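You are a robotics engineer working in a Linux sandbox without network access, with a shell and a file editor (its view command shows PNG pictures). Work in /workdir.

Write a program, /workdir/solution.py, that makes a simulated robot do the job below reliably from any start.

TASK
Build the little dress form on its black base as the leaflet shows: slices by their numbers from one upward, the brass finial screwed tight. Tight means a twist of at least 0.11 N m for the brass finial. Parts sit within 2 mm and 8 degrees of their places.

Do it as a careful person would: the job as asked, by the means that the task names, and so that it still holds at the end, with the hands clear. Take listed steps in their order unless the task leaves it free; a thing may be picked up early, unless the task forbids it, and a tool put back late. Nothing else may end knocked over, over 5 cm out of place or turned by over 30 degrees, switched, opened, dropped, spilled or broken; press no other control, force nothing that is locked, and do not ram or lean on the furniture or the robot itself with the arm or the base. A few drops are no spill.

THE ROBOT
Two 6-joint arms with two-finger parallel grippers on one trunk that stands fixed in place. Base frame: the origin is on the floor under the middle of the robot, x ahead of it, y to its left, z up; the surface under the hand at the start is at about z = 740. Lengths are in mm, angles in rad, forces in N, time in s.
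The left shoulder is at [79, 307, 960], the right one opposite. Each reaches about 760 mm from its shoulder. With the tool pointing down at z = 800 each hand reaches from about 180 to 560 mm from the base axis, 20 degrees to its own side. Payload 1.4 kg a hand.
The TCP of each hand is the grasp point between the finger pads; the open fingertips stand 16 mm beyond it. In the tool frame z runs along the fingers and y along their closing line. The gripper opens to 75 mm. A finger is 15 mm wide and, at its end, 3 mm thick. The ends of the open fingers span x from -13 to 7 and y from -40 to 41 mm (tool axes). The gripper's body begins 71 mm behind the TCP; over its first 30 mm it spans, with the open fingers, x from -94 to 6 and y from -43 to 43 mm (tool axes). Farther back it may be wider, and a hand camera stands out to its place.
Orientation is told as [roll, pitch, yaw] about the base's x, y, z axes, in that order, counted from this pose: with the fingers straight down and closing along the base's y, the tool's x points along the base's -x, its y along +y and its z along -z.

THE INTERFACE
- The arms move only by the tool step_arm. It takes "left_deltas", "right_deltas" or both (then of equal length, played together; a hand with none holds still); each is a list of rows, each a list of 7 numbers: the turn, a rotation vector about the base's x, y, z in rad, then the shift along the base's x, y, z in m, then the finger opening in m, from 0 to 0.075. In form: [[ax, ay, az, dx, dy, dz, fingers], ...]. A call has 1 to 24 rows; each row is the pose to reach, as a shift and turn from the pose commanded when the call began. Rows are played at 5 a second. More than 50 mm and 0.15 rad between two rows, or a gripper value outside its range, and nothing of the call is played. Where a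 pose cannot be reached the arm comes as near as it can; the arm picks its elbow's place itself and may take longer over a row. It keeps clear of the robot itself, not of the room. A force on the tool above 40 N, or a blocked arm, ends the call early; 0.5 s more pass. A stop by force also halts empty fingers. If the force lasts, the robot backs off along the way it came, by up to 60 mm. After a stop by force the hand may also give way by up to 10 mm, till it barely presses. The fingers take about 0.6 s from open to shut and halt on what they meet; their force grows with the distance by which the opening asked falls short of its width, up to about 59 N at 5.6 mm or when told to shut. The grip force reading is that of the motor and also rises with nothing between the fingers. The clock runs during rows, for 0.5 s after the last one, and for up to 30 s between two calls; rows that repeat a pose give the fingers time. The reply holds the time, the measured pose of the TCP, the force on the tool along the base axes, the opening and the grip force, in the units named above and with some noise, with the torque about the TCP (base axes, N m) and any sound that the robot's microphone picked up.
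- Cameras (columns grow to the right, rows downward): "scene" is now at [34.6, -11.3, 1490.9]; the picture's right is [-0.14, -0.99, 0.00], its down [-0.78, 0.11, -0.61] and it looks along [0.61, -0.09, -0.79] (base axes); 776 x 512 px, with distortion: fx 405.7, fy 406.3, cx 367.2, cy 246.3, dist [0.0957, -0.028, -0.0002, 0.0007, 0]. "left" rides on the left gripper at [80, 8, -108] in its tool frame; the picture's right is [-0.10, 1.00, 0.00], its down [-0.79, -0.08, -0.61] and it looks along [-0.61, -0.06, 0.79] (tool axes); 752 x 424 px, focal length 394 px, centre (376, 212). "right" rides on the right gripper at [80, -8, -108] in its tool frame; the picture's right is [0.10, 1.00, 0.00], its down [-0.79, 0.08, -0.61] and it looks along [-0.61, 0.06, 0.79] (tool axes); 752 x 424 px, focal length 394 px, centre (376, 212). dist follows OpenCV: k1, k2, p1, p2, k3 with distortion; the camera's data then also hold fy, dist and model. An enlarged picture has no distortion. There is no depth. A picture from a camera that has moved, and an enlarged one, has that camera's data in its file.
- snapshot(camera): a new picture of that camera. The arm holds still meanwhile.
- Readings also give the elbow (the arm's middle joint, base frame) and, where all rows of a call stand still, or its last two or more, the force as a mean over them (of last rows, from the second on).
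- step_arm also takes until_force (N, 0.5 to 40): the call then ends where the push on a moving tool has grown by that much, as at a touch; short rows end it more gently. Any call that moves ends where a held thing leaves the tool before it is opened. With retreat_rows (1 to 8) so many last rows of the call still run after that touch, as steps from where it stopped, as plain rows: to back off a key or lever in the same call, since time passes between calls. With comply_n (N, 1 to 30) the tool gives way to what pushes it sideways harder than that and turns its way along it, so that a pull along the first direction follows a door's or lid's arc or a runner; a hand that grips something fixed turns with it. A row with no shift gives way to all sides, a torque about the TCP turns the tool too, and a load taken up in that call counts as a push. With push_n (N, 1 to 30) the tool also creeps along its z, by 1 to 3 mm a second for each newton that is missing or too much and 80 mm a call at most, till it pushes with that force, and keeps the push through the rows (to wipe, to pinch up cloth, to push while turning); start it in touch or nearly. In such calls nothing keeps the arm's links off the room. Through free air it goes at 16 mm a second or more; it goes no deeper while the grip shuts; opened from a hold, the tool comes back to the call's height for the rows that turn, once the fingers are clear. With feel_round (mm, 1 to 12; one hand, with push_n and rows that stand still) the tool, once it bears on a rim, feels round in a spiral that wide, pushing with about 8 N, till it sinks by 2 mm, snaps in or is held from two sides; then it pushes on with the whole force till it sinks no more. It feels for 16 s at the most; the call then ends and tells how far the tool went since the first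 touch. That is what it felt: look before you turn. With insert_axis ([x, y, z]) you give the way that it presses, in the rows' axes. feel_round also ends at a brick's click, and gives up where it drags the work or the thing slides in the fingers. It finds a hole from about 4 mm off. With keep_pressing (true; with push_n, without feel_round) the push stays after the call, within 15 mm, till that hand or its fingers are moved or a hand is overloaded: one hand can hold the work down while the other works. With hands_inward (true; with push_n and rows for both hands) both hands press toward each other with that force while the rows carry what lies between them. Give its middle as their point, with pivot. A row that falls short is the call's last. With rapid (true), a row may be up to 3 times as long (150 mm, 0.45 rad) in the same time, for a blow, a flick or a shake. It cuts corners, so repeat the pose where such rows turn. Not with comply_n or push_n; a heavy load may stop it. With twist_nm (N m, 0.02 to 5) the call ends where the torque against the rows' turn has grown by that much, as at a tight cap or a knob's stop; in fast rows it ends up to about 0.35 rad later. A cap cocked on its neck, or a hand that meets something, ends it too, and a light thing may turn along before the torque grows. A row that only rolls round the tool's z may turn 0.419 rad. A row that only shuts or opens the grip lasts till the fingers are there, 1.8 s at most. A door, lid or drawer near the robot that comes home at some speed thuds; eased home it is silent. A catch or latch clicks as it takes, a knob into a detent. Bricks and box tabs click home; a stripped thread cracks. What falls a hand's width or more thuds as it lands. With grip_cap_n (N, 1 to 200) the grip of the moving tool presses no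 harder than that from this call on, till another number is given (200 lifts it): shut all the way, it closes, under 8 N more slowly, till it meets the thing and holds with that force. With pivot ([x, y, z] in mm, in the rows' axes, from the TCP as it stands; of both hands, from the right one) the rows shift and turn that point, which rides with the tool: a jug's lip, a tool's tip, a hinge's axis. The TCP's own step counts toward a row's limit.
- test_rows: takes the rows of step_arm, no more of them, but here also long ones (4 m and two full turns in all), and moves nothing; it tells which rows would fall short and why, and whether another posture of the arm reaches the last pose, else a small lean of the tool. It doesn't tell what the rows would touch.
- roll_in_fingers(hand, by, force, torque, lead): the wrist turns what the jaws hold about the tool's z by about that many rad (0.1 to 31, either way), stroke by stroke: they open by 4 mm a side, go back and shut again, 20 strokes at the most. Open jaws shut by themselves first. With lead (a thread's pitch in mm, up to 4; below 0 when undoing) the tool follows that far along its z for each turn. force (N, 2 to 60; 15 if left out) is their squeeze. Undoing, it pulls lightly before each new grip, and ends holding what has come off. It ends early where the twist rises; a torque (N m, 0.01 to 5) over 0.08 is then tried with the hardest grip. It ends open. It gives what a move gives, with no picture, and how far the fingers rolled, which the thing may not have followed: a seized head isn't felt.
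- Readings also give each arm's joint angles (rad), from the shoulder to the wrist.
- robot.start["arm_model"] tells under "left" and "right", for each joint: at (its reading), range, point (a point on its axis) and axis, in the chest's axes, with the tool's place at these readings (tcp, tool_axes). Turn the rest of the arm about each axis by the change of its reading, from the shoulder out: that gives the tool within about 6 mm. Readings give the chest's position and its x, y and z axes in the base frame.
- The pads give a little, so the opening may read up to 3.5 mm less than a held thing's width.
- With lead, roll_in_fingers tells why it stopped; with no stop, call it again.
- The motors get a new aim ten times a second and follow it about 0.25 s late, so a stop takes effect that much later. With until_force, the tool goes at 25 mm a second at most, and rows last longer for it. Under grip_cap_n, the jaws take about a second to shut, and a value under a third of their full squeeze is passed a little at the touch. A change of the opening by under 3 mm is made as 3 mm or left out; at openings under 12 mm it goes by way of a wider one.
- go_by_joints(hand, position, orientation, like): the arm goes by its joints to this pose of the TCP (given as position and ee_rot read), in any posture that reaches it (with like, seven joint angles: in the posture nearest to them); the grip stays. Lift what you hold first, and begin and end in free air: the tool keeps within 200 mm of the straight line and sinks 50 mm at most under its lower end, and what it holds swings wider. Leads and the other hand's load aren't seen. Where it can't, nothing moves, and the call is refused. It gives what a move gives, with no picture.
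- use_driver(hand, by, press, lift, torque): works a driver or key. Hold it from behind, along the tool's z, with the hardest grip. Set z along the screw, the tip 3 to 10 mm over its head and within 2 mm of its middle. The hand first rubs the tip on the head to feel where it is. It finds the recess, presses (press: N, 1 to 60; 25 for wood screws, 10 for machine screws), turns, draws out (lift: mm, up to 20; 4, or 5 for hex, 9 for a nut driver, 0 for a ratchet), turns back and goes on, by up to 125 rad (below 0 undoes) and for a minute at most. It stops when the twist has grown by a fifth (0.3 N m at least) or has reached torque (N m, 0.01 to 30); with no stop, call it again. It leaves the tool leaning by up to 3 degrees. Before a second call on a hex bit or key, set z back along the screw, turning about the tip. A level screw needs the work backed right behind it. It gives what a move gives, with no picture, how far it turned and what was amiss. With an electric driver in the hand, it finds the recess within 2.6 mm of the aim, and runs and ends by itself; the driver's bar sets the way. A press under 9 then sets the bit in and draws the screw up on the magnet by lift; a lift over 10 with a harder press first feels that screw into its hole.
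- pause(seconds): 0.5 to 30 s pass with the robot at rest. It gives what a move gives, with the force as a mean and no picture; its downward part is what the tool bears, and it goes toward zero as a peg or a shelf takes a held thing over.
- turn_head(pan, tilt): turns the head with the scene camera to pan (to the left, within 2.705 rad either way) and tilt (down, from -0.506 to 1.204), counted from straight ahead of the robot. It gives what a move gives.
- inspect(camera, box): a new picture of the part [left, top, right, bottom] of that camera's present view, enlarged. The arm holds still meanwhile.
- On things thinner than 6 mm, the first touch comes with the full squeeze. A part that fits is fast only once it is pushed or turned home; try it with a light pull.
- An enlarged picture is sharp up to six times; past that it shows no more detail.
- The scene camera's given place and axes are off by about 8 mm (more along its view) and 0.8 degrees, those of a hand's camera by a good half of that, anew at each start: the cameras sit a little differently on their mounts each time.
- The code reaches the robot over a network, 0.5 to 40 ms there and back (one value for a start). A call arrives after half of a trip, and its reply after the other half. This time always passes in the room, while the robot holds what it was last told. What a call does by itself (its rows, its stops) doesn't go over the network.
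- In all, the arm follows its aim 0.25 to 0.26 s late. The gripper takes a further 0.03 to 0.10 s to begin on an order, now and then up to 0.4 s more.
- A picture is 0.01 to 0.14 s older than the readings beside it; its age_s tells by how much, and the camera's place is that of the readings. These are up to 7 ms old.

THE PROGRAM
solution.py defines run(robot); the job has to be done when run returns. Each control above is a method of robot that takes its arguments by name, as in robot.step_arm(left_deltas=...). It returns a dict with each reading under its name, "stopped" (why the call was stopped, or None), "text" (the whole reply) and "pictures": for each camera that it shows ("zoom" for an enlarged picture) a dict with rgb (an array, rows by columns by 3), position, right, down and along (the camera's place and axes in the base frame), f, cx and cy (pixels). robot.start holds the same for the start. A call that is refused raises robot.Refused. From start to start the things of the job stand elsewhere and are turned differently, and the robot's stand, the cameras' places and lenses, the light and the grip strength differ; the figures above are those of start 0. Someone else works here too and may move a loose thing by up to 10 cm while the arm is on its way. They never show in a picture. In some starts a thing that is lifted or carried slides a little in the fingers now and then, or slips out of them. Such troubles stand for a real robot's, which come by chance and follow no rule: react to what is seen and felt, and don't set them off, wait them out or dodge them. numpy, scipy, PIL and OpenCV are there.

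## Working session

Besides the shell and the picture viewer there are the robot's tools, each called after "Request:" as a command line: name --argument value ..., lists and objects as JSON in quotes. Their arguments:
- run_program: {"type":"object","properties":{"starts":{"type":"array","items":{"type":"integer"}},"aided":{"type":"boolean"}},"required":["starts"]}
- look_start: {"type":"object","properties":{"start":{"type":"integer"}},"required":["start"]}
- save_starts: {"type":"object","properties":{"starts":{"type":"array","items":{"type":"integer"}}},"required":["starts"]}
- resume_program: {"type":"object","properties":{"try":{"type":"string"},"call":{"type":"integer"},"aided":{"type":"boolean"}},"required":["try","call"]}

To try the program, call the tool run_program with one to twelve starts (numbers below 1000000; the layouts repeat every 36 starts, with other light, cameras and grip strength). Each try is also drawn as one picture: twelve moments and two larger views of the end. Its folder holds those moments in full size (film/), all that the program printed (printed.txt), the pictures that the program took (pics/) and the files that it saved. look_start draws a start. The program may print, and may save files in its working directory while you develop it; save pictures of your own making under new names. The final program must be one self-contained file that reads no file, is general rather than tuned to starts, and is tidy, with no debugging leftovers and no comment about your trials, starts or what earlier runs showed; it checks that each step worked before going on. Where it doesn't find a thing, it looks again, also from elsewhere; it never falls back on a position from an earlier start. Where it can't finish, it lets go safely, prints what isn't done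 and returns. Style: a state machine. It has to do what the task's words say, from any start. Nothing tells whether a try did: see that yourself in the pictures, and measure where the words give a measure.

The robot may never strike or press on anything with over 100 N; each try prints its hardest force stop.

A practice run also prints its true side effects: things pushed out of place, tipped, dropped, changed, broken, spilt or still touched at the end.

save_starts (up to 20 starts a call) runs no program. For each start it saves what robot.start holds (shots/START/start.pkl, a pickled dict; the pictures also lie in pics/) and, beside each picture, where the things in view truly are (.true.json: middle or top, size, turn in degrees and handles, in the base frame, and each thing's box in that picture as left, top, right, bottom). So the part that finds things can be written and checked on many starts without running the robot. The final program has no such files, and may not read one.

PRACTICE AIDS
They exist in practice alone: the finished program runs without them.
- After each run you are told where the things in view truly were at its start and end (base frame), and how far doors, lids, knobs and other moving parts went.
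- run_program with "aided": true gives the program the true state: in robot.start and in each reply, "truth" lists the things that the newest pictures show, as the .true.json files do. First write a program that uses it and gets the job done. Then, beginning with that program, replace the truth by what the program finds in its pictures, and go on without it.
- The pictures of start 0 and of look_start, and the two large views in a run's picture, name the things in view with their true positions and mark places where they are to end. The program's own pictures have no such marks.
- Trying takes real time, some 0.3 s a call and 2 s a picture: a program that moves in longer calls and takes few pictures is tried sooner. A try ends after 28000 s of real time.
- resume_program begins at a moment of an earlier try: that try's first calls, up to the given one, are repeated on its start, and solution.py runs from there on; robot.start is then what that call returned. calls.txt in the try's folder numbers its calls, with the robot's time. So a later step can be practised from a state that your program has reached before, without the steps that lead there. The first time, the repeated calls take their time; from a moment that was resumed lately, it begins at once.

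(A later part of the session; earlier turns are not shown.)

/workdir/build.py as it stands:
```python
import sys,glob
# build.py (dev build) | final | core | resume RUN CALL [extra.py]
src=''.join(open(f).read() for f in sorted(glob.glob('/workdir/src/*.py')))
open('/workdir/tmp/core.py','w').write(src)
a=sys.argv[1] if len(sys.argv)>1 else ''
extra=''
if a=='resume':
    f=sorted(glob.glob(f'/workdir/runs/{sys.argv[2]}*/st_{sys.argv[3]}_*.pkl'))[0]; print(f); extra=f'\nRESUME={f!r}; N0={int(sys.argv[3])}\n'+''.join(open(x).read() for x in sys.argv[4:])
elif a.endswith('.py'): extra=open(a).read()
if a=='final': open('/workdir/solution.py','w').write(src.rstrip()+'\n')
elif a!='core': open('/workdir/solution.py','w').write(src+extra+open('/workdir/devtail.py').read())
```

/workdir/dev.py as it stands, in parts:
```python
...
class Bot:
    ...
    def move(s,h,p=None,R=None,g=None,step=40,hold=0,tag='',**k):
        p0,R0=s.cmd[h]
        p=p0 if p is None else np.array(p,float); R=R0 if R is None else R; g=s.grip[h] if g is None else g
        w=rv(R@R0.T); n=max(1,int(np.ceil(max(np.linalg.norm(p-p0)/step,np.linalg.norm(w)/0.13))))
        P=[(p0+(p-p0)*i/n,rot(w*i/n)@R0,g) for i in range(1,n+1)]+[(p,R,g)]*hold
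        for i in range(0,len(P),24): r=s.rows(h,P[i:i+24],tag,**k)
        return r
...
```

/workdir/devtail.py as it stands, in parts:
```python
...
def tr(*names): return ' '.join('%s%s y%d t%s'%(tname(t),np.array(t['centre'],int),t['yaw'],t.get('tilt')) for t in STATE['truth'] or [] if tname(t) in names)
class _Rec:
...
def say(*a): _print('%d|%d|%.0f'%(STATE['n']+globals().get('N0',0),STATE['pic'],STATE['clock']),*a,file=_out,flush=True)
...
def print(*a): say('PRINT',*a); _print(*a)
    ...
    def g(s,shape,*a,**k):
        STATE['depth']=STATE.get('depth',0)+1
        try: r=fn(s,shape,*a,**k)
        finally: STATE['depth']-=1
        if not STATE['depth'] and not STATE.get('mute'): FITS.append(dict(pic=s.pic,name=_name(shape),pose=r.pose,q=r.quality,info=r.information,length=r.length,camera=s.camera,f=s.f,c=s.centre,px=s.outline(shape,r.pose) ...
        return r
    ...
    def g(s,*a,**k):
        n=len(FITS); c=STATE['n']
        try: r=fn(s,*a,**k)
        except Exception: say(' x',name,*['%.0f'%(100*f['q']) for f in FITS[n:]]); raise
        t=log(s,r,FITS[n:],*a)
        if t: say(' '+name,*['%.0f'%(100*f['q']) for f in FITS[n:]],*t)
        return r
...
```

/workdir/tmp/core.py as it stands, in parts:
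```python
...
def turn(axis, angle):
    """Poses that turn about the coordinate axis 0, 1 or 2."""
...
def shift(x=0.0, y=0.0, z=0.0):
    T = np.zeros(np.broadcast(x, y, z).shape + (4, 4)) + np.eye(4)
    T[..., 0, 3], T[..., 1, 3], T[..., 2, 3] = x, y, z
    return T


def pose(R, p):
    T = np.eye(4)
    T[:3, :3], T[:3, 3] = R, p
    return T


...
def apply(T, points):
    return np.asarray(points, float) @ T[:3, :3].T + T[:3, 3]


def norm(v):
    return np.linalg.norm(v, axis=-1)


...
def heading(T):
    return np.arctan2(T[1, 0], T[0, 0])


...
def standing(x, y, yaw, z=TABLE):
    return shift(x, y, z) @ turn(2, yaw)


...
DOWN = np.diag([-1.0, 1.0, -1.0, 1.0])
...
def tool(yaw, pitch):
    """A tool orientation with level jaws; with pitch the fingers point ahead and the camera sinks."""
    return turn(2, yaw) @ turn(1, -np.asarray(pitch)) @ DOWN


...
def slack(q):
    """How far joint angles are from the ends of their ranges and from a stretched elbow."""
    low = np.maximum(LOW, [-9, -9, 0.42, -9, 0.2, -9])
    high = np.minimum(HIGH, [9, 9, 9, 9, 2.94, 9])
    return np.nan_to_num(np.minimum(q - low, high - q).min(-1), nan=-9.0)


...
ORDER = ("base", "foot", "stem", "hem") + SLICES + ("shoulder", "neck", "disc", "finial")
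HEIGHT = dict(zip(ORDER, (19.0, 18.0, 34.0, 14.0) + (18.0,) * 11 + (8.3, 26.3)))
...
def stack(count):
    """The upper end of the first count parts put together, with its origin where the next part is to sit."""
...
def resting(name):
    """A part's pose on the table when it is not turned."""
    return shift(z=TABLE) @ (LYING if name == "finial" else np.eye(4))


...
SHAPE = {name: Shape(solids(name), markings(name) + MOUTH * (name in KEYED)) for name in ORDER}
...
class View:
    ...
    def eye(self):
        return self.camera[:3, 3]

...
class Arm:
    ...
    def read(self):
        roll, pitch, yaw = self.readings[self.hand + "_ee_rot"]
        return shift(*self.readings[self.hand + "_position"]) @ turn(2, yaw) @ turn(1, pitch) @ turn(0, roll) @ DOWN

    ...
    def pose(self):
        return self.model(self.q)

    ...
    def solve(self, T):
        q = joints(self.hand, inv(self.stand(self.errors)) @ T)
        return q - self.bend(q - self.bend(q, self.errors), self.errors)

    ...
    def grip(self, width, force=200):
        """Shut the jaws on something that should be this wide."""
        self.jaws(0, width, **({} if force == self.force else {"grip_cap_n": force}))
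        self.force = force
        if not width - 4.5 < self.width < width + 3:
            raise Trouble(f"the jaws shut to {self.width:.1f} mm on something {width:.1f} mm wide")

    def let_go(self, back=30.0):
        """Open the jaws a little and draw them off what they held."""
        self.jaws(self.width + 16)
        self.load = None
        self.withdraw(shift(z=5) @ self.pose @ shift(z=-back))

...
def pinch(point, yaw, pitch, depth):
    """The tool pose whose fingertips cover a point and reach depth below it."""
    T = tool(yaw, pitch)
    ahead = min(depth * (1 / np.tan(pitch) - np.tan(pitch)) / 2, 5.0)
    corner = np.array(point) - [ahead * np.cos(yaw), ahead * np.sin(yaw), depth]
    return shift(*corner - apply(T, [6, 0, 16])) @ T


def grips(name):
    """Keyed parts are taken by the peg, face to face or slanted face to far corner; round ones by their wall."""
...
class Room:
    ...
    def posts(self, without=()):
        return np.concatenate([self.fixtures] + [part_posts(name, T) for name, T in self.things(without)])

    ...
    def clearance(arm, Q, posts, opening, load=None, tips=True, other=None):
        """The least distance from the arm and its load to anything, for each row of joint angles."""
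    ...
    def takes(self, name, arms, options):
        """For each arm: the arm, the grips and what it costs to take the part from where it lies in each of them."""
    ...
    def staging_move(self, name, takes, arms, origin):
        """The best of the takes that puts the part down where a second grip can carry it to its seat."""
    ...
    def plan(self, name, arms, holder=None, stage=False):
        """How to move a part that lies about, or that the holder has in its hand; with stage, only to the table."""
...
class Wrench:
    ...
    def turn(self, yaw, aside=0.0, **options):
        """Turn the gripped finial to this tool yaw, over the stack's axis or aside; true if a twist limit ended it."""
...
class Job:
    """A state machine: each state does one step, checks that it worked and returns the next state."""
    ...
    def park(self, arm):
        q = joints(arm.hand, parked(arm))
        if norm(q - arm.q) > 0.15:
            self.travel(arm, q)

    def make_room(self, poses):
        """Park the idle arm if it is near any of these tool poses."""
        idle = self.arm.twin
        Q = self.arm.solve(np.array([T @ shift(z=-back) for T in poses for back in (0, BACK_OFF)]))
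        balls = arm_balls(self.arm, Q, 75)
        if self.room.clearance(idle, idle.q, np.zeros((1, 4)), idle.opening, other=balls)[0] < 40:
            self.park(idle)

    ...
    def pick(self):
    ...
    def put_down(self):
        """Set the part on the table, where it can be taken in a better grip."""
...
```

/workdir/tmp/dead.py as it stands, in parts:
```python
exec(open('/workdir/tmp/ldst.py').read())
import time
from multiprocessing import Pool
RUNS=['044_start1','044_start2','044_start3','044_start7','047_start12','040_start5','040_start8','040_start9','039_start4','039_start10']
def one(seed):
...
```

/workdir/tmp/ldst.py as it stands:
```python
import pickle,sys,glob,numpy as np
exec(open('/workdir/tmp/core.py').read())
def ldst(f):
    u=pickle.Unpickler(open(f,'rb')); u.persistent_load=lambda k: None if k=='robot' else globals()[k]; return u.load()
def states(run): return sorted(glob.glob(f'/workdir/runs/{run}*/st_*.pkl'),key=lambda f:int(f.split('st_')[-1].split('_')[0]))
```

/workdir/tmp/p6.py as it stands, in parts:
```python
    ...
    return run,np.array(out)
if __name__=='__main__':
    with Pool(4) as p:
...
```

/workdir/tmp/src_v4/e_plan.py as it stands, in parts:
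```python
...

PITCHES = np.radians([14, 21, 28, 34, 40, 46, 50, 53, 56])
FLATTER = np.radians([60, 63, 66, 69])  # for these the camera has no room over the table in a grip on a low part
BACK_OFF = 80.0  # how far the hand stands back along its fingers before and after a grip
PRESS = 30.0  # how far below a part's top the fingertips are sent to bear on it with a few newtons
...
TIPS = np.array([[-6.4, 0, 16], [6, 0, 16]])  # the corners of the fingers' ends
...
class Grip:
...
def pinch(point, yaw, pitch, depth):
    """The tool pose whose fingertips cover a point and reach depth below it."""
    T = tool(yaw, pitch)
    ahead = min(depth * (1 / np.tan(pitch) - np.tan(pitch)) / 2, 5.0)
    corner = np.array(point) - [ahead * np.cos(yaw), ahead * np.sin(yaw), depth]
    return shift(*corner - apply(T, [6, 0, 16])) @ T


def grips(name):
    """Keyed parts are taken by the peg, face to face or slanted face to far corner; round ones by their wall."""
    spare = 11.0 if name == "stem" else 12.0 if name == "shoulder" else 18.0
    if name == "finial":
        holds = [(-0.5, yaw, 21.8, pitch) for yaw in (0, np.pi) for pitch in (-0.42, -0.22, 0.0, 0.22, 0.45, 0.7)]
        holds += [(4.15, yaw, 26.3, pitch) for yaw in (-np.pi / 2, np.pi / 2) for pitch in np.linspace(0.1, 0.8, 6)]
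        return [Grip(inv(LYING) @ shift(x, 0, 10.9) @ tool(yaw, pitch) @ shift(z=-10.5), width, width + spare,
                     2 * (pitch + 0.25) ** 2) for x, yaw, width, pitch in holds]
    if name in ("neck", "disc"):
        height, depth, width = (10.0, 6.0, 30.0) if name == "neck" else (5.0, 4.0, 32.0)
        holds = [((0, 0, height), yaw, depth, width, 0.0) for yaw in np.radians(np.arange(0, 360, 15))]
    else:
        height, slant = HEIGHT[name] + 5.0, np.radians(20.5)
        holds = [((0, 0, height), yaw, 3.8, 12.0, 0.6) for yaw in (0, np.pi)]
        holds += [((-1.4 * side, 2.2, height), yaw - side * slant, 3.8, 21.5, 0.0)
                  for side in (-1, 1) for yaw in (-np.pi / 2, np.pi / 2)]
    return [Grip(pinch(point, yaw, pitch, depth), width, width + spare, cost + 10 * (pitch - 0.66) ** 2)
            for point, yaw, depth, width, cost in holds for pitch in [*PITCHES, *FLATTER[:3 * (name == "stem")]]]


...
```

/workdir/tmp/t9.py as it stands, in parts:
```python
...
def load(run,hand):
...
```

```bash
cd /workdir; sed -n 1,294p src/g_survey.py
```

```text
# ---------------------------------------------------------------- surveying the table with the scene camera

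CELL = 3.0
GRID = np.insert(np.moveaxis(np.mgrid[150:1100:CELL, -1000:1000:CELL], 0, -1), 2, TABLE + 4, -1)
IN_REACH = np.min([norm(GRID - shoulder(hand)) for hand in SIDE], 0) < 850
LARGE = 16000.0  # a blob of more square mm than this is no single part
ALL_ROUND = turn(2, np.radians(np.arange(0, 360, 15)))
DIRECTIONS = turn(2, 2.39996 * np.arange(150)) @ turn(1, np.arccos(np.linspace(1, -1, 150)))  # evenly over the sphere
OUTLOOKS = ((-0.1, 0.98), (-0.7, 1.05), (0.5, 1.05))  # the head's pan and tilt; it is levelled in the first
UPRIGHT = weights([0.004, 0.004, 0.3], [4, 4, 0.05])  # what is known of the pose of a part in the stack
RECOGNISED = 0.42  # the least score with which a part is taken for found
SURE = 0.62  # the score that leaves no doubt
NUMERALS = (  # as printed on the slices: a bit for each square mm, a word for each row
    "070 0f0 3f0 770 670 070 070 070 070 070 070 070 070 070 7ff 7ff",
    "020 1fc 3fe 70e 70e 00e 00e 01c 078 0f0 1e0 3c0 380 780 7fe 7fe",
    "060 3fc 3fe 70e 20e 00e 01c 0f8 0fc 01e 00e 60e 70e 7fe 3fc 1f8",
    "010 03c 07c 07c 0dc 0dc 19c 39c 31c 61c e1f fff fff 01c 01c 01c",
    "3fc 3fe 3fc 300 700 700 7fc 7fe 78e 00f 007 007 70e 79e 3fc 0f0",
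    "000 000 000 3e0 660 600 c00 fe0 e60 e30 630 666 3e6 000 000 000",
    "7fe 7ff 7fe 00e 00c 01c 038 038 070 070 0e0 0e0 0e0 1c0 1c0 1c0",
    "0f0 3fc 39e 70e 70e 70e 39c 1f8 3fc 70e 70e 706 70e 78e 3fc 0f0",
    "000 000 000 3c0 660 e60 c30 670 7f0 330 060 666 7c6 000 000 000")


@dataclass
class Find:
    name: str
    score: float
    pose: np.ndarray
    view: View
    eye: np.ndarray
    fallen: bool = False

    @property
    def place(self):
        return self.pose if self.fallen else laid_flat(self.name, self.pose, self.eye)


def legibility(view, name, T):
    """How well the top of a slice at pose T shows its number on both sides of the peg."""
    ink = np.float32([[int(bit) for bit in f"{int(row, 16):012b}"] for row in NUMERALS[SLICES.index(name)].split()])
    x, y = np.meshgrid(np.arange(-28.5, 29), np.arange(9.5, -10, -1))
    face = view.sample(view.tones(), view.project(apply(T, np.stack([x, y, 0 * x + HEIGHT[name]], -1)))).mean(2)
    match = cv2.matchTemplate(-face, cv2.GaussianBlur(np.pad(ink, 1), (0, 0), 0.5), cv2.TM_CCOEFF_NORMED)
    return max(0.0, match[:, :3].max() + match[:, -3:].max()) / 2


def silhouette(view, things):
    """The pixels that things, given as (shape, pose), cover."""
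    mask = np.zeros(view.rgb.shape[:2], np.uint8)
    for shape, T in things:
        for piece in shape.pieces:
            cv2.fillConvexPoly(mask, cv2.convexHull(view.project(apply(T, piece)).round().astype(np.int32)), 1)
    return mask > 0


def laid_flat(name, T, eye):
    """The resting pose that looks most like T from the eye."""
    flat = turn(2, heading(T @ inv(resting(name)))) @ resting(name)
    middle, wanted = apply(T, SHAPE[name].middle), apply(flat, SHAPE[name].middle)
    return shift(*eye + (middle - eye) * (wanted[2] - eye[2]) / (middle[2] - eye[2]) - wanted) @ flat


def appraise(view, name, fit, known=()):
    """A fit's score: how well it meets the edges, fills the blob that the known things leave and shows its number."""
    green, shape = view.tint(1, 0), OUTLINE[name]
    thing = view.brass() > 0.5 if shape.knurled else green < np.percentile(green, 80) - 0.13
    inside = silhouette(view, [(shape, fit.pose)])
    around = cv2.distanceTransform(np.uint8(~inside), cv2.DIST_L2, 3) < 5 * view.scale(fit.pose)
    overlap = (thing & inside).sum() / max(1, (thing & around & ~silhouette(view, known) | inside).sum())
    facing = unit(view.eye - fit.pose[:3, 3]) @ fit.pose[:3, 2]
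    share = 0.4 + 0.7 * legibility(view, name, fit.pose) if name in SLICES and facing > 0.25 else 1.0
    if name in KEYED and facing < -0.25:
        share = 0.9
    return share * np.sqrt(fit.quality) * overlap ** 2


def reversed_(name, T):
    """The pose with a part's front and back changed over."""
    return shift(*apply(T, SHAPE[name].middle * [2, 2, 0]) - T[:3, 3]) @ T @ turn(2, np.pi)


def recognise(view, point, width, names):
    """A find for each part that might, at rest on the table, make a blob of this half width."""
    for name in names:
        shape, rest = OUTLINE[name], resting(name)
        if not width - 22 < np.ptp(shape.points[:, 1]) / 2 < 2 * width + 6:
            continue
        prior = laid_flat(name, shift(*point - apply(rest, shape.middle)) @ rest, view.eye)
        turns = inv(rest) @ ALL_ROUND[:1 if name in ("neck", "disc") else None] @ rest
        fits = [view.find(shape, prior, weights([0.015, 0.015, 0.15], [8, 8, 6]), 8 + shape.radius / 3, turns)]
        if name in KEYED:
            fits.append(view.find(shape, reversed_(name, fits[0].pose), weights([0.015, 0.015, 0.05], 5), 4))
        for fit in fits:
            yield Find(name, appraise(view, name, fit), fit.pose, view, view.eye)


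def recognise_fallen(view, point, name, known):
    """The best find of a part that lies near a point in any posture, on the table or on the known things."""
    shape, trust = OUTLINE[name], weights(0.25, 10)
    rolls = ALL_ROUND[:1 if name in TURNED else 12]
    starts = []
    for T in (DIRECTIONS[:, None] @ rolls).reshape(-1, 4, 4):
        T = grounded(name, T)
        middle = apply(T, shape.middle)
        T = shift(*view.eye + (point - view.eye) * (middle[2] - view.eye[2]) / (point[2] - view.eye[2]) - middle) @ T
        starts.append(view.slide(shape, T, 8 + 0.6 * shape.radius, max(0.8, shape.radius / 25)))

    def best(poses, reaches):
        fits = [view.fit(shape, T, T, trust, reaches + (1.2, 0.8, 0.5, 0.35, 0.35)) for T in poses]
        return max((Find(name, appraise(view, name, fit, known), fit.pose, view, view.eye, True) for fit in fits),
                   key=lambda find: find.score)

    starts = [T for _, T in sorted(starts, key=lambda start: -start[0])[:20]]
    find = best(starts + [reversed_(name, T) for T in starts if name not in TURNED], (3, 3, 2, 2))
    upended = find.pose @ shift(z=HEIGHT[name]) @ turn(0, np.pi)
    turns = ALL_ROUND[::1 if name in TURNED else 12] if name in KEYED else WOBBLES
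    return best(np.concatenate([find.pose @ turns, upended @ turns]), (2,))


class Chart:
    """A plan of the table, made from one wide picture: where its top shows and where something stands on it."""

    def __init__(self, view):
        self.view, self.pixels = view, view.project(GRID)
        shown = view.inside(self.pixels, 1)
        green = np.where(shown, view.sample(view.tint(1, 0), self.pixels), -1)
        usual = np.percentile(green[shown & (GRID[..., 0] < 800)], 80)
        nearby = ndimage.maximum_filter(ndimage.uniform_filter(green, 7), 45)
        labels = ndimage.label(ndimage.binary_opening(green > np.clip(nearby, usual - 0.1, usual) - 0.12))[0]
        areas = np.bincount(labels[labels > 0], minlength=1)
        self.bare = (areas > areas.max() / 8)[labels]
        top = self.bare.astype(np.uint8)
        self.top = cv2.fillConvexPoly(top, cv2.convexHull(cv2.findNonZero(top)), 1) > 0 if top.any() else self.bare

    def behind(self, covers):
        """The cells that shapes, given as (shape, pose), hide."""
        return self.view.sample(np.float32(silhouette(self.view, covers)), self.pixels) > 0.5

    def blobs(self, known):
        """The middle cells and half widths of what stands on the table beside the known cells; lone things first."""
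        things = ndimage.binary_opening(self.top & ~self.bare & ~ndimage.binary_dilation(known), iterations=2)
        depth = ndimage.gaussian_filter(ndimage.distance_transform_edt(things) * CELL, 1.0)
        labels = ndimage.label(things)[0]
        large = np.bincount(labels.ravel()) * CELL ** 2 > LARGE
        peaks = (depth == ndimage.maximum_filter(depth, 9)) & (depth > 4) & (depth < 75) & IN_REACH
        return sorted(((cell, depth[cell]) for cell in zip(*np.nonzero(peaks))),
                      key=lambda blob: (large[labels[blob[0]]], -blob[1]))

    def furnish(self, room):
        """Tell the room of the large things on the table, of what may stand beyond it and of its free top."""
        def distance(cells):
            return ndimage.distance_transform_edt(~cells) * CELL

        def fence(cells, height):
            points = GRID[cells & ~ndimage.binary_erosion(cells) & IN_REACH, :2]
            points = points[np.unique((points // 20).astype(int), axis=0, return_index=True)[1]]
            return np.c_[points, np.full((len(points), 2), [8, TABLE + height])]

        depth = GRID[..., :2] @ room.base[:2, 1]
        depth -= depth[self.top].min()
        things = self.top & ~self.bare & (distance(self.behind(room.covers())) > 25)
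        labels = ndimage.label(ndimage.binary_opening(things, iterations=3))[0]
        large = [labels == k for k in np.nonzero(np.bincount(labels.ravel()) * CELL ** 2 > LARGE)[0] if k]
        fences = [fence(cells, 260 if depth[cells].max() > depth[self.top].max() - 120 else 80) for cells in large]
        beyond = distance(self.top)
        for away, height in ((44, 112), (100, 260)):
            fences.append(fence((abs(beyond - away) < CELL) & (depth > 170), height))
        room.fixtures = np.concatenate(fences)
        free = (distance(sum(large, ~self.top)) > 55) & (norm(GRID[..., :2] - room.base[:2, 3]) < 480) & IN_REACH
        room.spots = GRID[::10, ::10, :2][free[::10, ::10]]


def search(eye, names, wanted, covers, lost=None):
    """Look at the blobs that the covers leave unexplained till the wanted parts are found; eye is the head or an arm.

    A lost part, given as its name and its last place, is sought near there, in any posture.
    """
    chart, views, found = Chart(eye.look()), [], {}
    known = chart.behind(covers + chart.view.covers)
    blobs = chart.blobs(known)[:45]
    if lost:
        blobs = sorted((blob for blob in blobs if norm((GRID[blob[0]] - lost[1])[:2]) < 330),
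                       key=lambda blob: norm((GRID[blob[0]] - lost[1])[:2]))[:8]
    for cell, width in blobs:
        if all(name in found and found[name].score > SURE for name in wanted):
            break
        if known[cell]:
            continue
        point, border = GRID[cell], 1.5 * SHAPE[lost[0]].radius + 8 if lost else 1.5 * width + 18
        fitting = (view for view in views if view.inside(view.project(point), border * view.scale(shift(*point))))
        view = next(fitting, None)
        if view is None:
            view = eye.look(point, max(70, border + 3))
            views.append(view)
        finds = list(recognise(view, point, width, names))
        if lost and max([find.score for find in finds], default=0) < 0.78:
            find = recognise_fallen(view, point, lost[0], covers)
            off = gap(find.pose, laid_flat(find.name, find.pose, find.eye))
            find.fallen = abs(lean(find.pose) - lean(resting(find.name))) > 0.07 or abs(off[5]) > 14
            find.score *= 0.93
            finds.append(find)
        best = max(finds, key=lambda find: find.score, default=None)
        if best and best.score > (found[best.name].score if best.name in found else RECOGNISED):
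            found[best.name] = best
            known |= chart.behind([(SHAPE[best.name], best.pose)])
    return list(found.values())


def seam_twist(view, name, T):
    """How much farther than pose T a part of the body is turned, to judge by the dark seam down its front."""
    rings, heights = solids(name)[0], np.linspace(0.15, 0.85, 12) * HEIGHT[name]
    seam = np.c_[0 * heights, np.interp(heights, rings[:, 0, 2], rings[:, 3 * rings.shape[1] // 4, 1]), heights]
    angles = np.radians(np.arange(-16, 16.1, 0.25))
    tone = view.sample(view.tones(), view.project([apply(T @ R, seam) for R in turn(2, angles)])).mean((1, 2))
    return angles[ndimage.gaussian_filter1d(ndimage.grey_closing(tone, 25) - tone, 2).argmax()]


class Head:
    """The scene camera."""

    def __init__(self, robot):
        self.robot, self.lens, self.fix = robot, robot.start["pictures"]["scene"], np.eye(4)

    @property
    def camera(self):
        return camera_pose(self.lens) @ self.fix

    def aim(self, pan, tilt):
        self.robot.turn_head(pan=pan, tilt=tilt)
        self.lens = self.robot.snapshot(camera="scene")["pictures"]["scene"]

    def look(self, point=(500, 0, TABLE), radius=2000.0):
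        box = zoom_box(self.lens, self.camera, point, radius)
        return View(self.robot.inspect(camera="scene", box=box)["pictures"]["zoom"], self.camera)

    def level(self, finds):
        """Correct the camera's height and lean, and the finds with it, so that the parts stand flat on the table."""
        rows, vague = [0, 1, 5], weights(0.05, 30)
        total, pull = weights(0.014, 10)[np.ix_(rows, rows)], np.zeros(3)
        for find in finds:
            fit = find.view.fit(OUTLINE[find.name], find.pose, find.pose, vague, (0.8, 0.5, 0.35, 0.35))
            x, y = fit.pose[:2, 3] - self.camera[:2, 3]
            rate = np.array([[1, 0, 0], [0, 1, 0], [y, -x, 1]])
            trust = inv(inv(fit.information / 4 + vague)[np.ix_(rows, rows)] + np.diag([0.005, 0.005, 2.0]) ** 2)
            total += rate.T @ trust @ rate
            pull += rate.T @ trust @ gap(laid_flat(find.name, fit.pose, self.camera[:3, 3]), fit.pose)[rows]
        change = np.zeros(6)
        change[rows] = np.linalg.solve(total, pull)
        self.fix = inv(camera_pose(self.lens)) @ nudge(self.camera, change)
        for find in finds:
            find.pose, find.eye = self.camera @ inv(find.view.camera) @ find.pose, self.camera[:3, 3]

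    def crown(self, room):
        """A close view of the top of the finished stack, and the pose in which it shows the top."""
        seat = room.seat("finial")
        view = self.look(apply(seat, [0, 0, -25]), 65)
        view.covers = [(SHAPE["finial"], seat)]
        top = view.find(TOP, seat, UPRIGHT, 12, turn(2, np.radians(np.arange(-80, 41, 8))))
        if top.quality < FAINT:
            raise Trouble("the top of the form is not to be seen")
        return view, top.pose

    def posture(self, room):
        """For each part of the finished body, from below: its twist against the base and its offset along x and y."""
        lower = self.look(room.base[:3, 3], 75)
        lower.covers = room.covers()
        base = lower.fit(SHAPE["base"], room.base, room.base, weights(0.002, [1, 0.1, 0.05]), (0.5, 0.35, 0.35))
        if base.quality < FAINT:  # the wide search comes second, for it may settle on the wrong edge of the rim
            base = lower.find(SHAPE["base"], room.base, UPRIGHT, 6)
        origin = pose(room.base[:3, :3], base.pose[:3, 3]) if base.quality > FAINT else room.base
        upper, top = self.crown(room)
        finial, crown = upper.find(OUTLINE["finial"], shift(z=0.5) @ top, UPRIGHT, 3), gap(top, origin)[2:5]
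        if finial.quality > 0.55:  # it is true to the axis, whereas the disc may sit a little aside
            crown[1:] += [0.5, 0.85] * (gap(finial.pose, origin)[3:5] - crown[1:])
        joints_below, waist = np.array([ORDER.index(name) for name in BODY]), BODY.index("slice 5")
        rows = np.outer(joints_below / joints_below[-1], crown)

        def at(index):
            return nudge(origin @ shift(z=SEAT[BODY[index]]), np.r_[0, 0, rows[index], 0])

        for _ in range(2):
            offsets = {0: (0, 0), joints_below[-1]: crown[1:]}
            for station, shape in ((0, SHAPE["slice 1"]), (waist, WAIST)):
                lower.covers = [(SHAPE[BODY[index]], at(index)) for index in range(station + 1, len(BODY))]
                fit = lower.find(shape, at(station), weights([0.002, 0.002, 0.02], [2, 2, 0.05]), 3)
                if fit.quality > FAINT:
                    offsets[joints_below[station]] = gap(fit.pose, origin)[3:5]
            rows[:, 1:] = interpolate(offsets, joints_below)
            rows[:, 0] += [seam_twist(upper if index > waist else lower, name, at(index))
                           for index, name in enumerate(BODY)]
        return rows
```

View /workdir/runs/052_start30/film/11_721s.png

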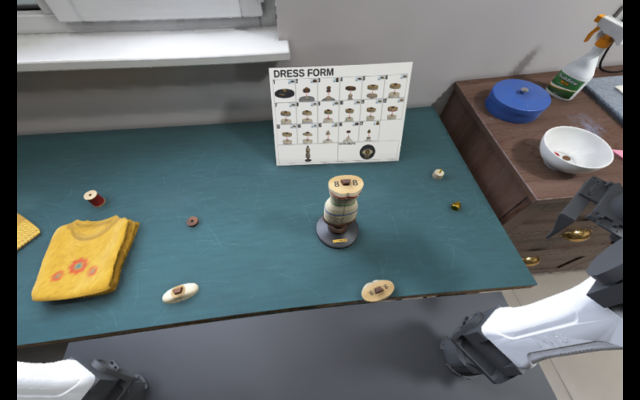

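View /workdir/runs/052_start30/film/00_0s.png

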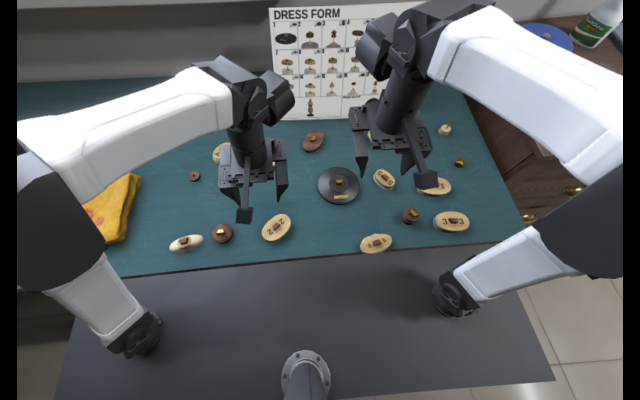

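```bash
cd /workdir; cat > tmp/near.py <<'EOF'
exec(open('/workdir/tmp/ldst.py').read())
np.set_printoptions(precision=2,suppress=True,linewidth=200)
job=ldst([f for f in states('044_start1') if 'choose' in f][0])
room=job.room; room.base=standing(395,-140,-np.pi/2); room.built=ORDER.index('slice 9'); room.fixtures=np.zeros((0,4))
name='slice 9'
room.loose={name:shift(213,-209)@turn(2,np.radians(106))@resting(name)}
T=room.loose[name]; posts=room.posts([name])
import itertools
height=HEIGHT[name]+5; slant=np.radians(20.5)
holds = [((0, 0, height), yaw, 3.8, 12.0, 0.6) for yaw in (0, np.pi)]
holds += [((-1.4 * side, 2.2, height), yaw - side * slant, 3.8, 21.5, 0.0) for side in (-1, 1) for yaw in (-np.pi / 2, np.pi / 2)]
for arm in job.arms:
  print(arm.hand)
  for point,yaw,depth,width,cost in holds:
    for pitch in np.radians([-20,-10,1,7,14,28,40,53]):
        at=T@pinch(point,yaw,pitch,depth)
        P=np.stack([at, at @ shift(z=-40), at @ shift(z=-80), shift(z=35) @ at])
        Q=arm.solve(P); s=slack(Q); c=room.clearance(arm,Q,posts,width+18,tips=False)
        if s[0]>-0.05: print(' yaw %.0f pitch %.0f'%(np.degrees(heading(at@DOWN)),np.degrees(pitch)),s,c.round(),Q[0])
EOF
python3 tmp/near.py
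```

```text
right
 yaw 106 pitch -20 [0.59 0.66 0.63 0.62] [-27. -27. -27. -27.] [ 0.99  0.4   2.47  0.52  1.82 -0.84]
 yaw 106 pitch -10 [0.5  0.57 0.66 0.54] [-27. -27. -20. -27.] [ 0.91  0.26  2.55  0.44  1.7  -0.95]
 yaw 106 pitch 1 [0.38 0.44 0.53 0.43] [-18. -18.  -8. -18.] [ 0.71  0.1   2.68  0.36  1.55 -1.16]
 yaw 106 pitch 7 [0.34 0.41 0.5  0.4 ] [-15. -12.  -0. -15.] [ 0.61  0.05  2.71  0.34  1.45 -1.26]
 yaw 106 pitch 14 [0.32 0.39 0.49 0.38] [-11.  -7.   5. -10.] [ 0.49  0.02  2.74  0.34  1.32 -1.37]
 yaw 106 pitch 28 [0.32 0.31 0.19 0.38] [-4.  1. 14. -4.] [ 0.24  0.04  2.74  0.38  1.07 -1.63]
 yaw 106 pitch 40 [ 0.16 -0.   -0.15  0.16] [ 2.  9. 21.  2.] [ 0.04  0.17  2.69  0.48  0.89 -1.89]
 yaw -74 pitch -20 [0.38 0.45 0.54 0.42] [16. 20. 24. 16.] [-0.14  0.28  2.67  0.34  1.24  1.11]
 yaw -74 pitch -10 [0.34 0.41 0.5  0.39] [12. 17. 19. 15.] [-0.02  0.15  2.71  0.33  1.4   1.25]
 yaw -74 pitch 1 [0.31 0.38 0.48 0.37] [1. 5. 7. 6.] [0.25 0.05 2.75 0.36 1.58 1.53]
 yaw -74 pitch 7 [0.32 0.39 0.36 0.38] [-3.  1.  3.  0.] [0.37 0.03 2.73 0.39 1.68 1.64]
 yaw -74 pitch 14 [0.28 0.23 0.18 0.28] [-7. -9. -2. -7.] [0.49 0.05 2.7  0.45 1.8  1.77]
 yaw -74 pitch 28 [ 0.02 -0.07 -0.15  0.02] [-12. -17. -14. -12.] [0.72 0.16 2.61 0.6  2.   2.04]
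 yaw 36 pitch -20 [0.78 0.61 0.45 0.65] [-29. -30. -28. -29.] [ 0.55  0.57  2.17  0.76  1.59 -0.1 ]
 yaw 36 pitch -10 [0.74 0.77 0.6  0.77] [-20. -24. -10. -20.] [ 0.55  0.41  2.32  0.59  1.58 -0.11]
 yaw 36 pitch 1 [0.48 0.54 0.62 0.53] [-20. -16. -17. -15.] [ 0.53  0.19  2.58  0.37  1.56 -0.13]
 yaw 36 pitch 7 [0.37 0.43 0.51 0.43] [-28. -32. -37. -28.] [ 0.52  0.08  2.68  0.26  1.55 -0.14]
 yaw 36 pitch 14 [0.25 0.3  0.38 0.32] [-40. -49. -57. -40.] [ 0.5  -0.03  2.8   0.14  1.53 -0.15]
 yaw 36 pitch 28 [0.02 0.06 0.16 0.11] [-58. -71. -79. -58.] [ 0.46 -0.24  3.03 -0.13  1.48 -0.18]
 yaw -4 pitch -20 [0.82 0.65 0.49 0.69] [-19. -15.  -9. -19.] [0.26 0.54 2.23 0.71 1.45 0.3 ]
 yaw -5 pitch -10 [0.69 0.76 0.62 0.72] [-19. -20.  -6. -19.] [0.29 0.39 2.37 0.56 1.5  0.35]
 yaw -4 pitch 1 [0.45 0.51 0.6  0.51] [-20.  -3.  -4.  -3.] [0.38 0.17 2.6  0.37 1.57 0.44]
 yaw -4 pitch 7 [0.36 0.42 0.5  0.42] [-20. -12. -14. -10.] [0.42 0.08 2.69 0.28 1.62 0.48]
 yaw -4 pitch 14 [0.26 0.31 0.4  0.33] [-20. -19. -21. -20.] [ 0.49 -0.03  2.79  0.18  1.69  0.54]
 yaw -4 pitch 28 [0.08 0.13 0.23 0.16] [-24. -27. -20. -21.] [ 0.66 -0.18  2.97 -0.02  1.89  0.66]
 yaw 176 pitch -20 [-0.04  0.04  0.15  0.03] [-50. -43. -45. -42.] [ 1.14 -0.04  3.09 -0.03  1.89 -1.96]
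left
 yaw -74 pitch 14 [0.23 0.3  0.31 0.11] [5. 2. 4. 5.] [ 1.27  1.26  0.65  1.    1.58 -0.01]
 yaw -74 pitch 28 [0.9  1.   1.04 0.86] [-1. -6. -5. -1.] [ 1.26  0.95  1.32  0.4   1.57 -0.01]
 yaw -74 pitch 40 [1.23 1.27 1.17 1.21] [ -6. -13. -18.  -6.] [ 1.26  0.83  1.65 -0.02  1.57 -0.01]
 yaw -74 pitch 53 [1.06 0.98 0.84 1.14] [-22. -20. -27. -11.] [ 1.26  0.79  1.91 -0.48  1.56 -0.01]
 yaw 36 pitch -20 [0.34 0.37 0.3  0.34] [  4. -10. -14.   4.] [1.06 1.21 0.88 1.02 1.24 1.72]
 yaw 36 pitch -10 [0.31 0.32 0.18 0.31] [-5. 20. 16. 14.] [1.1  1.21 0.81 1.1  1.41 1.75]
 yaw 36 pitch 1 [ 0.12 -9.   -9.   -9.  ] [-20. -99. -99. -99.] [1.19 1.32 0.54 1.3  1.6  1.84]
 yaw -144 pitch 28 [0.33 0.31 0.22 0.25] [-12.   3.  -6. -12.] [ 1.19  1.21  0.75  1.05  1.11 -1.27]
 yaw -144 pitch 40 [0.48 0.46 0.36 0.43] [  4.  -6. -13.   4.] [ 1.12  1.16  0.9   0.93  0.9  -1.31]
 yaw -144 pitch 53 [0.47 0.46 0.37 0.47] [ -4. -30. -40.   4.] [ 1.06  1.17  0.99  0.83  0.67 -1.35]
 yaw -4 pitch 28 [0.34 0.33 0.26 0.26] [-20. -22. -19. -20.] [1.35 1.21 0.76 1.03 2.05 1.24]
 yaw -4 pitch 40 [0.51 0.5  0.42 0.47] [-31. -27. -20. -21.] [1.41 1.15 0.93 0.88 2.26 1.28]
 yaw -4 pitch 53 [0.45 0.44 0.43 0.45] [-44. -38. -27. -27.] [1.48 1.14 1.04 0.75 2.49 1.3 ]
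 yaw 176 pitch -20 [0.32 0.35 0.34 0.32] [-39. -37. -27. -38.] [ 1.48  1.19  0.91  0.98  1.93 -1.74]
 yaw 176 pitch -10 [0.28 0.3  0.21 0.28] [-38. -27. -20. -27.] [ 1.43  1.2   0.82  1.09  1.75 -1.78]
 yaw 176 pitch 1 [ 0.08 -9.   -9.   -9.  ] [-27. -99. -99. -99.] [ 1.34  1.34  0.5   1.32  1.57 -1.87]
```

```bash
cd /workdir; cp -r src tmp/src_v5; python3 - <<'EOF'
p='src/e_plan.py'; s=open(p).read()
s=s.replace("""PITCHES = np.radians([14, 21, 28, 34, 40, 46, 50, 53, 56])
""","""PITCHES = np.radians([14, 21, 28, 34, 40, 46, 50, 53, 56])
STEEPER = np.radians([-18, -8, 3])  # for parts that lie close to the trunk
""")
s=s.replace("""    T = tool(yaw, pitch)
    ahead = min(depth * (1 / np.tan(pitch) - np.tan(pitch)) / 2, 5.0)
    corner = np.array(point) - [ahead * np.cos(yaw), ahead * np.sin(yaw), depth]
    return shift(*corner - apply(T, [6, 0, 16])) @ T
""","""    T, ahead = tool(yaw, pitch), np.sign(pitch) * min(depth / np.tan(2 * abs(pitch)), 5.0)
    corner = np.array(point) - [ahead * np.cos(yaw), ahead * np.sin(yaw), depth]
    return shift(*corner - apply(T, TIPS[int(pitch > 0)])) @ T
""")
s=s.replace("""    return [Grip(pinch(point, yaw, pitch, depth), width, width + spare, cost + 10 * (pitch - 0.66) ** 2)
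            for point, yaw, depth, width, cost in holds for pitch in [*PITCHES, *FLATTER[:3 * (name == "stem")]]]
""","""    pitches = [*STEEPER, *PITCHES, *FLATTER[:3 * (name == "stem")]]
    return [Grip(pinch(point, yaw, pitch, depth), width, width + spare, cost + 10 * (pitch - 0.66) ** 2)
            for point, yaw, depth, width, cost in holds for pitch in pitches]
""")
open(p,'w').write(s)
import numpy as np
for p in np.radians([14,40,56,69]): print((1/np.tan(p)-np.tan(p))/2, 1/np.tan(2*p))
EOF
python3 build.py core
python3 - <<'EOF'
import glob,json,numpy as np
P=[]
for d in sorted(glob.glob('/workdir/shots/*')):
    fs=glob.glob(d+'/**/*scene*.true.json',recursive=True)
    if not fs: continue
    t=json.load(open(fs[0])); t=t if isinstance(t,list) else t.get('things',t)
    for o in t:
        if o['name'] in ('form slice','bun foot','turned stem','hem plate','shoulder piece','form neck','neck disc','brass finial'):
            c=o.get('centre') or o.get('middle'); P.append((c[0],c[1],d.split('/')[-1],o['name']))
print(len(P),sorted({p[2] for p in P},key=int))
for p in sorted(P)[:25]: print(p)
EOF
```

```text
1.880726465346332 1.880726465346332
0.17632698070846503 0.17632698070846506
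-0.40402622583515685 -0.40402622583515685
-1.1106125148291923 -1.1106125148291923
190 ['0', '1', '2', '3', '4', '5', '6', '7', '8', '9', '10', '11']
(234.0, -479.0, '7', 'form neck')
(245.0, 94.0, '4', 'form slice')
(252.0, 304.0, '4', 'form slice')
(254.0, 210.0, '4', 'turned stem')
(262.0, -176.0, '8', 'form slice')
(263.0, -177.0, '7', 'form slice')
(263.0, -41.0, '7', 'form slice')
(264.0, -339.0, '7', 'form slice')
(268.0, 343.0, '7', 'shoulder piece')
(270.0, 346.0, '10', 'bun foot')
(279.0, -480.0, '9', 'form slice')
(280.0, -201.0, '4', 'form slice')
(283.0, 442.0, '4', 'bun foot')
(289.0, -277.0, '10', 'form slice')
(302.0, -131.0, '10', 'form slice')
(305.0, -182.0, '9', 'turned stem')
(305.0, 188.0, '7', 'bun foot')
(307.0, -256.0, '2', 'form slice')
(314.0, -171.0, '11', 'hem plate')
(315.0, 54.0, '11', 'form slice')
(316.0, 150.0, '8', 'bun foot')
(321.0, -312.0, '9', 'form slice')
(321.0, -35.0, '8', 'form slice')
(323.0, -63.0, '9', 'form slice')
(327.0, -289.0, '11', 'form slice')
```

```bash
cd /workdir; cat > tmp/dead2.py <<'EOF'
exec(open('/workdir/tmp/ldst.py').read())
import time
from multiprocessing import Pool
RUNS=['044_start1','044_start2','044_start3','044_start7','047_start12','040_start5','040_start8','040_start9','039_start4','039_start10']
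def setup(seed):
    rng=np.random.default_rng(seed); run=RUNS[seed%len(RUNS)]
    job=ldst([f for f in states(run) if 'choose' in f][0])
    room=job.room; k=rng.integers(1,len(ORDER)); name=ORDER[k]; room.built=k
    room.loose={n:T for n,T in room.loose.items() if ORDER.index(n)>=k}
    posts=room.posts([name])
    for _ in range(1000):
        p=np.array([rng.uniform(X0,X1),rng.uniform(-520,520)])
        if norm(room.spots-p).min()<180 and abs(room.spots[:,1]-p[1]).min()<30 and (norm(posts[:,:2]-p)-posts[:,2]).min()>SHAPE[name].radius+12: break
    room.loose[name]=shift(*p)@turn(2,rng.uniform(0,6.28))@resting(name)
    return job,room,name,p,run
def one(seed):
    try: job,room,name,p,run=setup(seed)
    except Exception as e: return None
    t=time.time(); pit=0
    try: m=room.plan(name,job.arms); kind='drag' if not m.grip.opening else 'direct' if m.final else 'stage'; c=m.cost; at=room.loose[name]@m.grip.pose@DOWN; pit=np.degrees(np.arcsin(at[2,0]))
    except Trouble: kind,c='NONE',0
    return run,name,p.round(),round(np.degrees(heading(room.loose[name]))),kind,round(c,1),round(time.time()-t,1),seed,round(pit)
X0,X1=float(sys.argv[3]),float(sys.argv[4])
if __name__=='__main__':
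    with Pool(4) as P: R=[r for r in P.map(one,range(int(sys.argv[1]),int(sys.argv[2]))) if r]
    import collections
    print(collections.Counter(r[4] for r in R),max(r[6] for r in R),'steep',sum(r[8]<10 and r[1]!='finial' and r[4]!='NONE' for r in R))
    for r in R:
        if r[4] in('NONE','drag') or r[5]>14: print(*r)
EOF
time OMP_NUM_THREADS=1 OPENBLAS_NUM_THREADS=1 python3 tmp/dead2.py 0 240 200 250
```

```text
Counter({'direct': 125, 'stage': 110, 'NONE': 5}) 9.0 steep 21
044_start1 neck [201. 326.] -32 stage 20.9 1.6 0 -18
040_start8 slice 6 [ 222. -422.] 125 stage 20.0 1.3 16 -18
040_start8 neck [ 212. -450.] -104 stage 17.3 1.9 26 -8
044_start2 slice 6 [203. 180.] 170 stage 15.6 1.4 31 -8
040_start8 slice 4 [220. 410.] 145 stage 18.5 1.4 36 -8
040_start8 slice 6 [204. 134.] -81 NONE 0 0.7 46 0
040_start8 slice 6 [ 202. -392.] 167 NONE 0 0.5 106 0
039_start4 foot [ 218. -270.] 27 stage 28.2 1.2 108 -18
040_start8 finial [ 204. -399.] 134 NONE 0 1.2 136 0
040_start8 finial [ 200. -419.] 26 NONE 0 1.1 156 0
040_start8 disc [208. 213.] 83 stage 25.0 8.3 166 -18
039_start4 slice 4 [202. 330.] -70 stage 24.3 1.2 168 -18
040_start5 slice 2 [204. 295.] 108 stage 15.7 1.0 195 -8
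040_start5 slice 6 [211. 336.] 69 stage 20.6 1.3 205 -18
040_start8 slice 6 [216. 407.] 38 stage 23.2 1.2 206 -18
044_start2 hem [ 219. -302.] -129 stage 20.3 1.1 211 -18
044_start2 slice 3 [213. 419.] -119 stage 14.1 0.8 221 -8
039_start4 slice 8 [214. 259.] 114 direct 15.8 0.8 228 -8
040_start5 slice 8 [ 204. -451.] 36 NONE 0 0.1 235 0
real	1m6.576s
user	2m8.490s
sys	0m0.126s
```

```bash
cd /workdir; cat > tmp/near2.py <<'EOF'
exec(open('/workdir/tmp/ldst.py').read())
for run in ['044_start1','044_start2','044_start3','044_start7','047_start12','040_start5','040_start8','040_start9','039_start4','039_start10']:
    job=ldst([f for f in states(run) if 'choose' in f][0])
    room=job.room; room.base=standing(395,-140,-np.pi/2); room.built=ORDER.index('slice 9'); room.fixtures=np.zeros((0,4))
    name='slice 9'; room.loose={name:shift(213,-209)@turn(2,np.radians(106))@resting(name)}
    try:
        m=room.plan(name,job.arms); at=room.loose[name]@m.grip.pose@DOWN
        print(run,m.arm.hand,m.final,round(m.cost,1),round(np.degrees(heading(at))),round(np.degrees(np.arcsin(at[2,0]))),job.arms[0].errors[13:].round(),job.arms[1].errors[13:].round())
    except Trouble as t: print(run,t)
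EOF
python3 tmp/near2.py
cat > exp/steep.py <<'EOF'

def run(robot):
    job=Job(robot); room=job.room
    state=job.begin
    while state!=job.choose: state=state()
    nearest=sorted(room.loose,key=lambda n:room.loose[n][0,3])
    say('nearest',[(n,room.loose[n][:2,3].round()) for n in nearest[:3]])
    k=int(room.base[1,3]//50)
    todo=[(nearest[0],None)]+[(n,(i+k)%3) for i,n in enumerate(['neck','foot','disc','stem','slice 3','shoulder','hem']) if n!=nearest[0]]
    for name,which in todo:
        Job.name=property(lambda s,name=name:name)
        try:
            options=grips(name)
            if name!='finial':
                pit=lambda g:np.arcsin((g.pose@DOWN)[2,0])
                options=[g for g in options if (pit(g)<0.1 if which is None else abs(pit(g)-STEEPER[which])<0.01)]
            job.move=room.staging_move(name,room.takes(name,job.arms,options),job.arms,room.loose[name][:3,3])
            if not job.move.arm: say('none for',name); continue
            job.arm,job.near=job.move.arm,room.loose[name][:3,3]
            job.make_room([T @ job.move.grip.pose for T in (room.loose[name], job.move.goal)])
            say('before',tr(name))
            job.pick(); job.put_down(); say('after',tr(name),room.loose.get(name,np.eye(4))[:2,3])
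        except Trouble as t:
            say('TROUBLE',name,t); job.arm.let_go(50); job.park(job.arm)
    for arm in job.arms: job.park(arm)
EOF
python3 build.py exp/steep.py
```

```text
044_start1 left False 11.3 -74 14 [-3.  6.  2.] [-8.  8.  7.]
044_start2 left False 5.6 -74 21 [-0.  4. -0.] [-16.  10.   7.]
044_start3 right False 9.6 106 34 [-5.  5.  2.] [ 4.  2. -4.]
044_start7 right False 4.0 106 34 [-10.  -2.  -1.] [ 2. -5.  4.]
047_start12 right False 3.5 106 34 [-11.  -4.  16.] [-19.   8.   4.]
040_start5 left False 9.8 -74 14 [ 7. -3.  2.] [-7.  7.  5.]
040_start8 right False 26.7 -74 -18 [ 7. -9. -2.] [ 3. -6.  9.]
040_start9 right False 2.4 106 34 [-24.  -4.  -4.] [-14.   3.  17.]
039_start4 right False 22.6 -74 -18 [  3. -11.  -3.] [-2. -5.  9.]
039_start10 left False 4.5 -74 21 [-1. -3. -6.] [-20.  -0.   3.]
```

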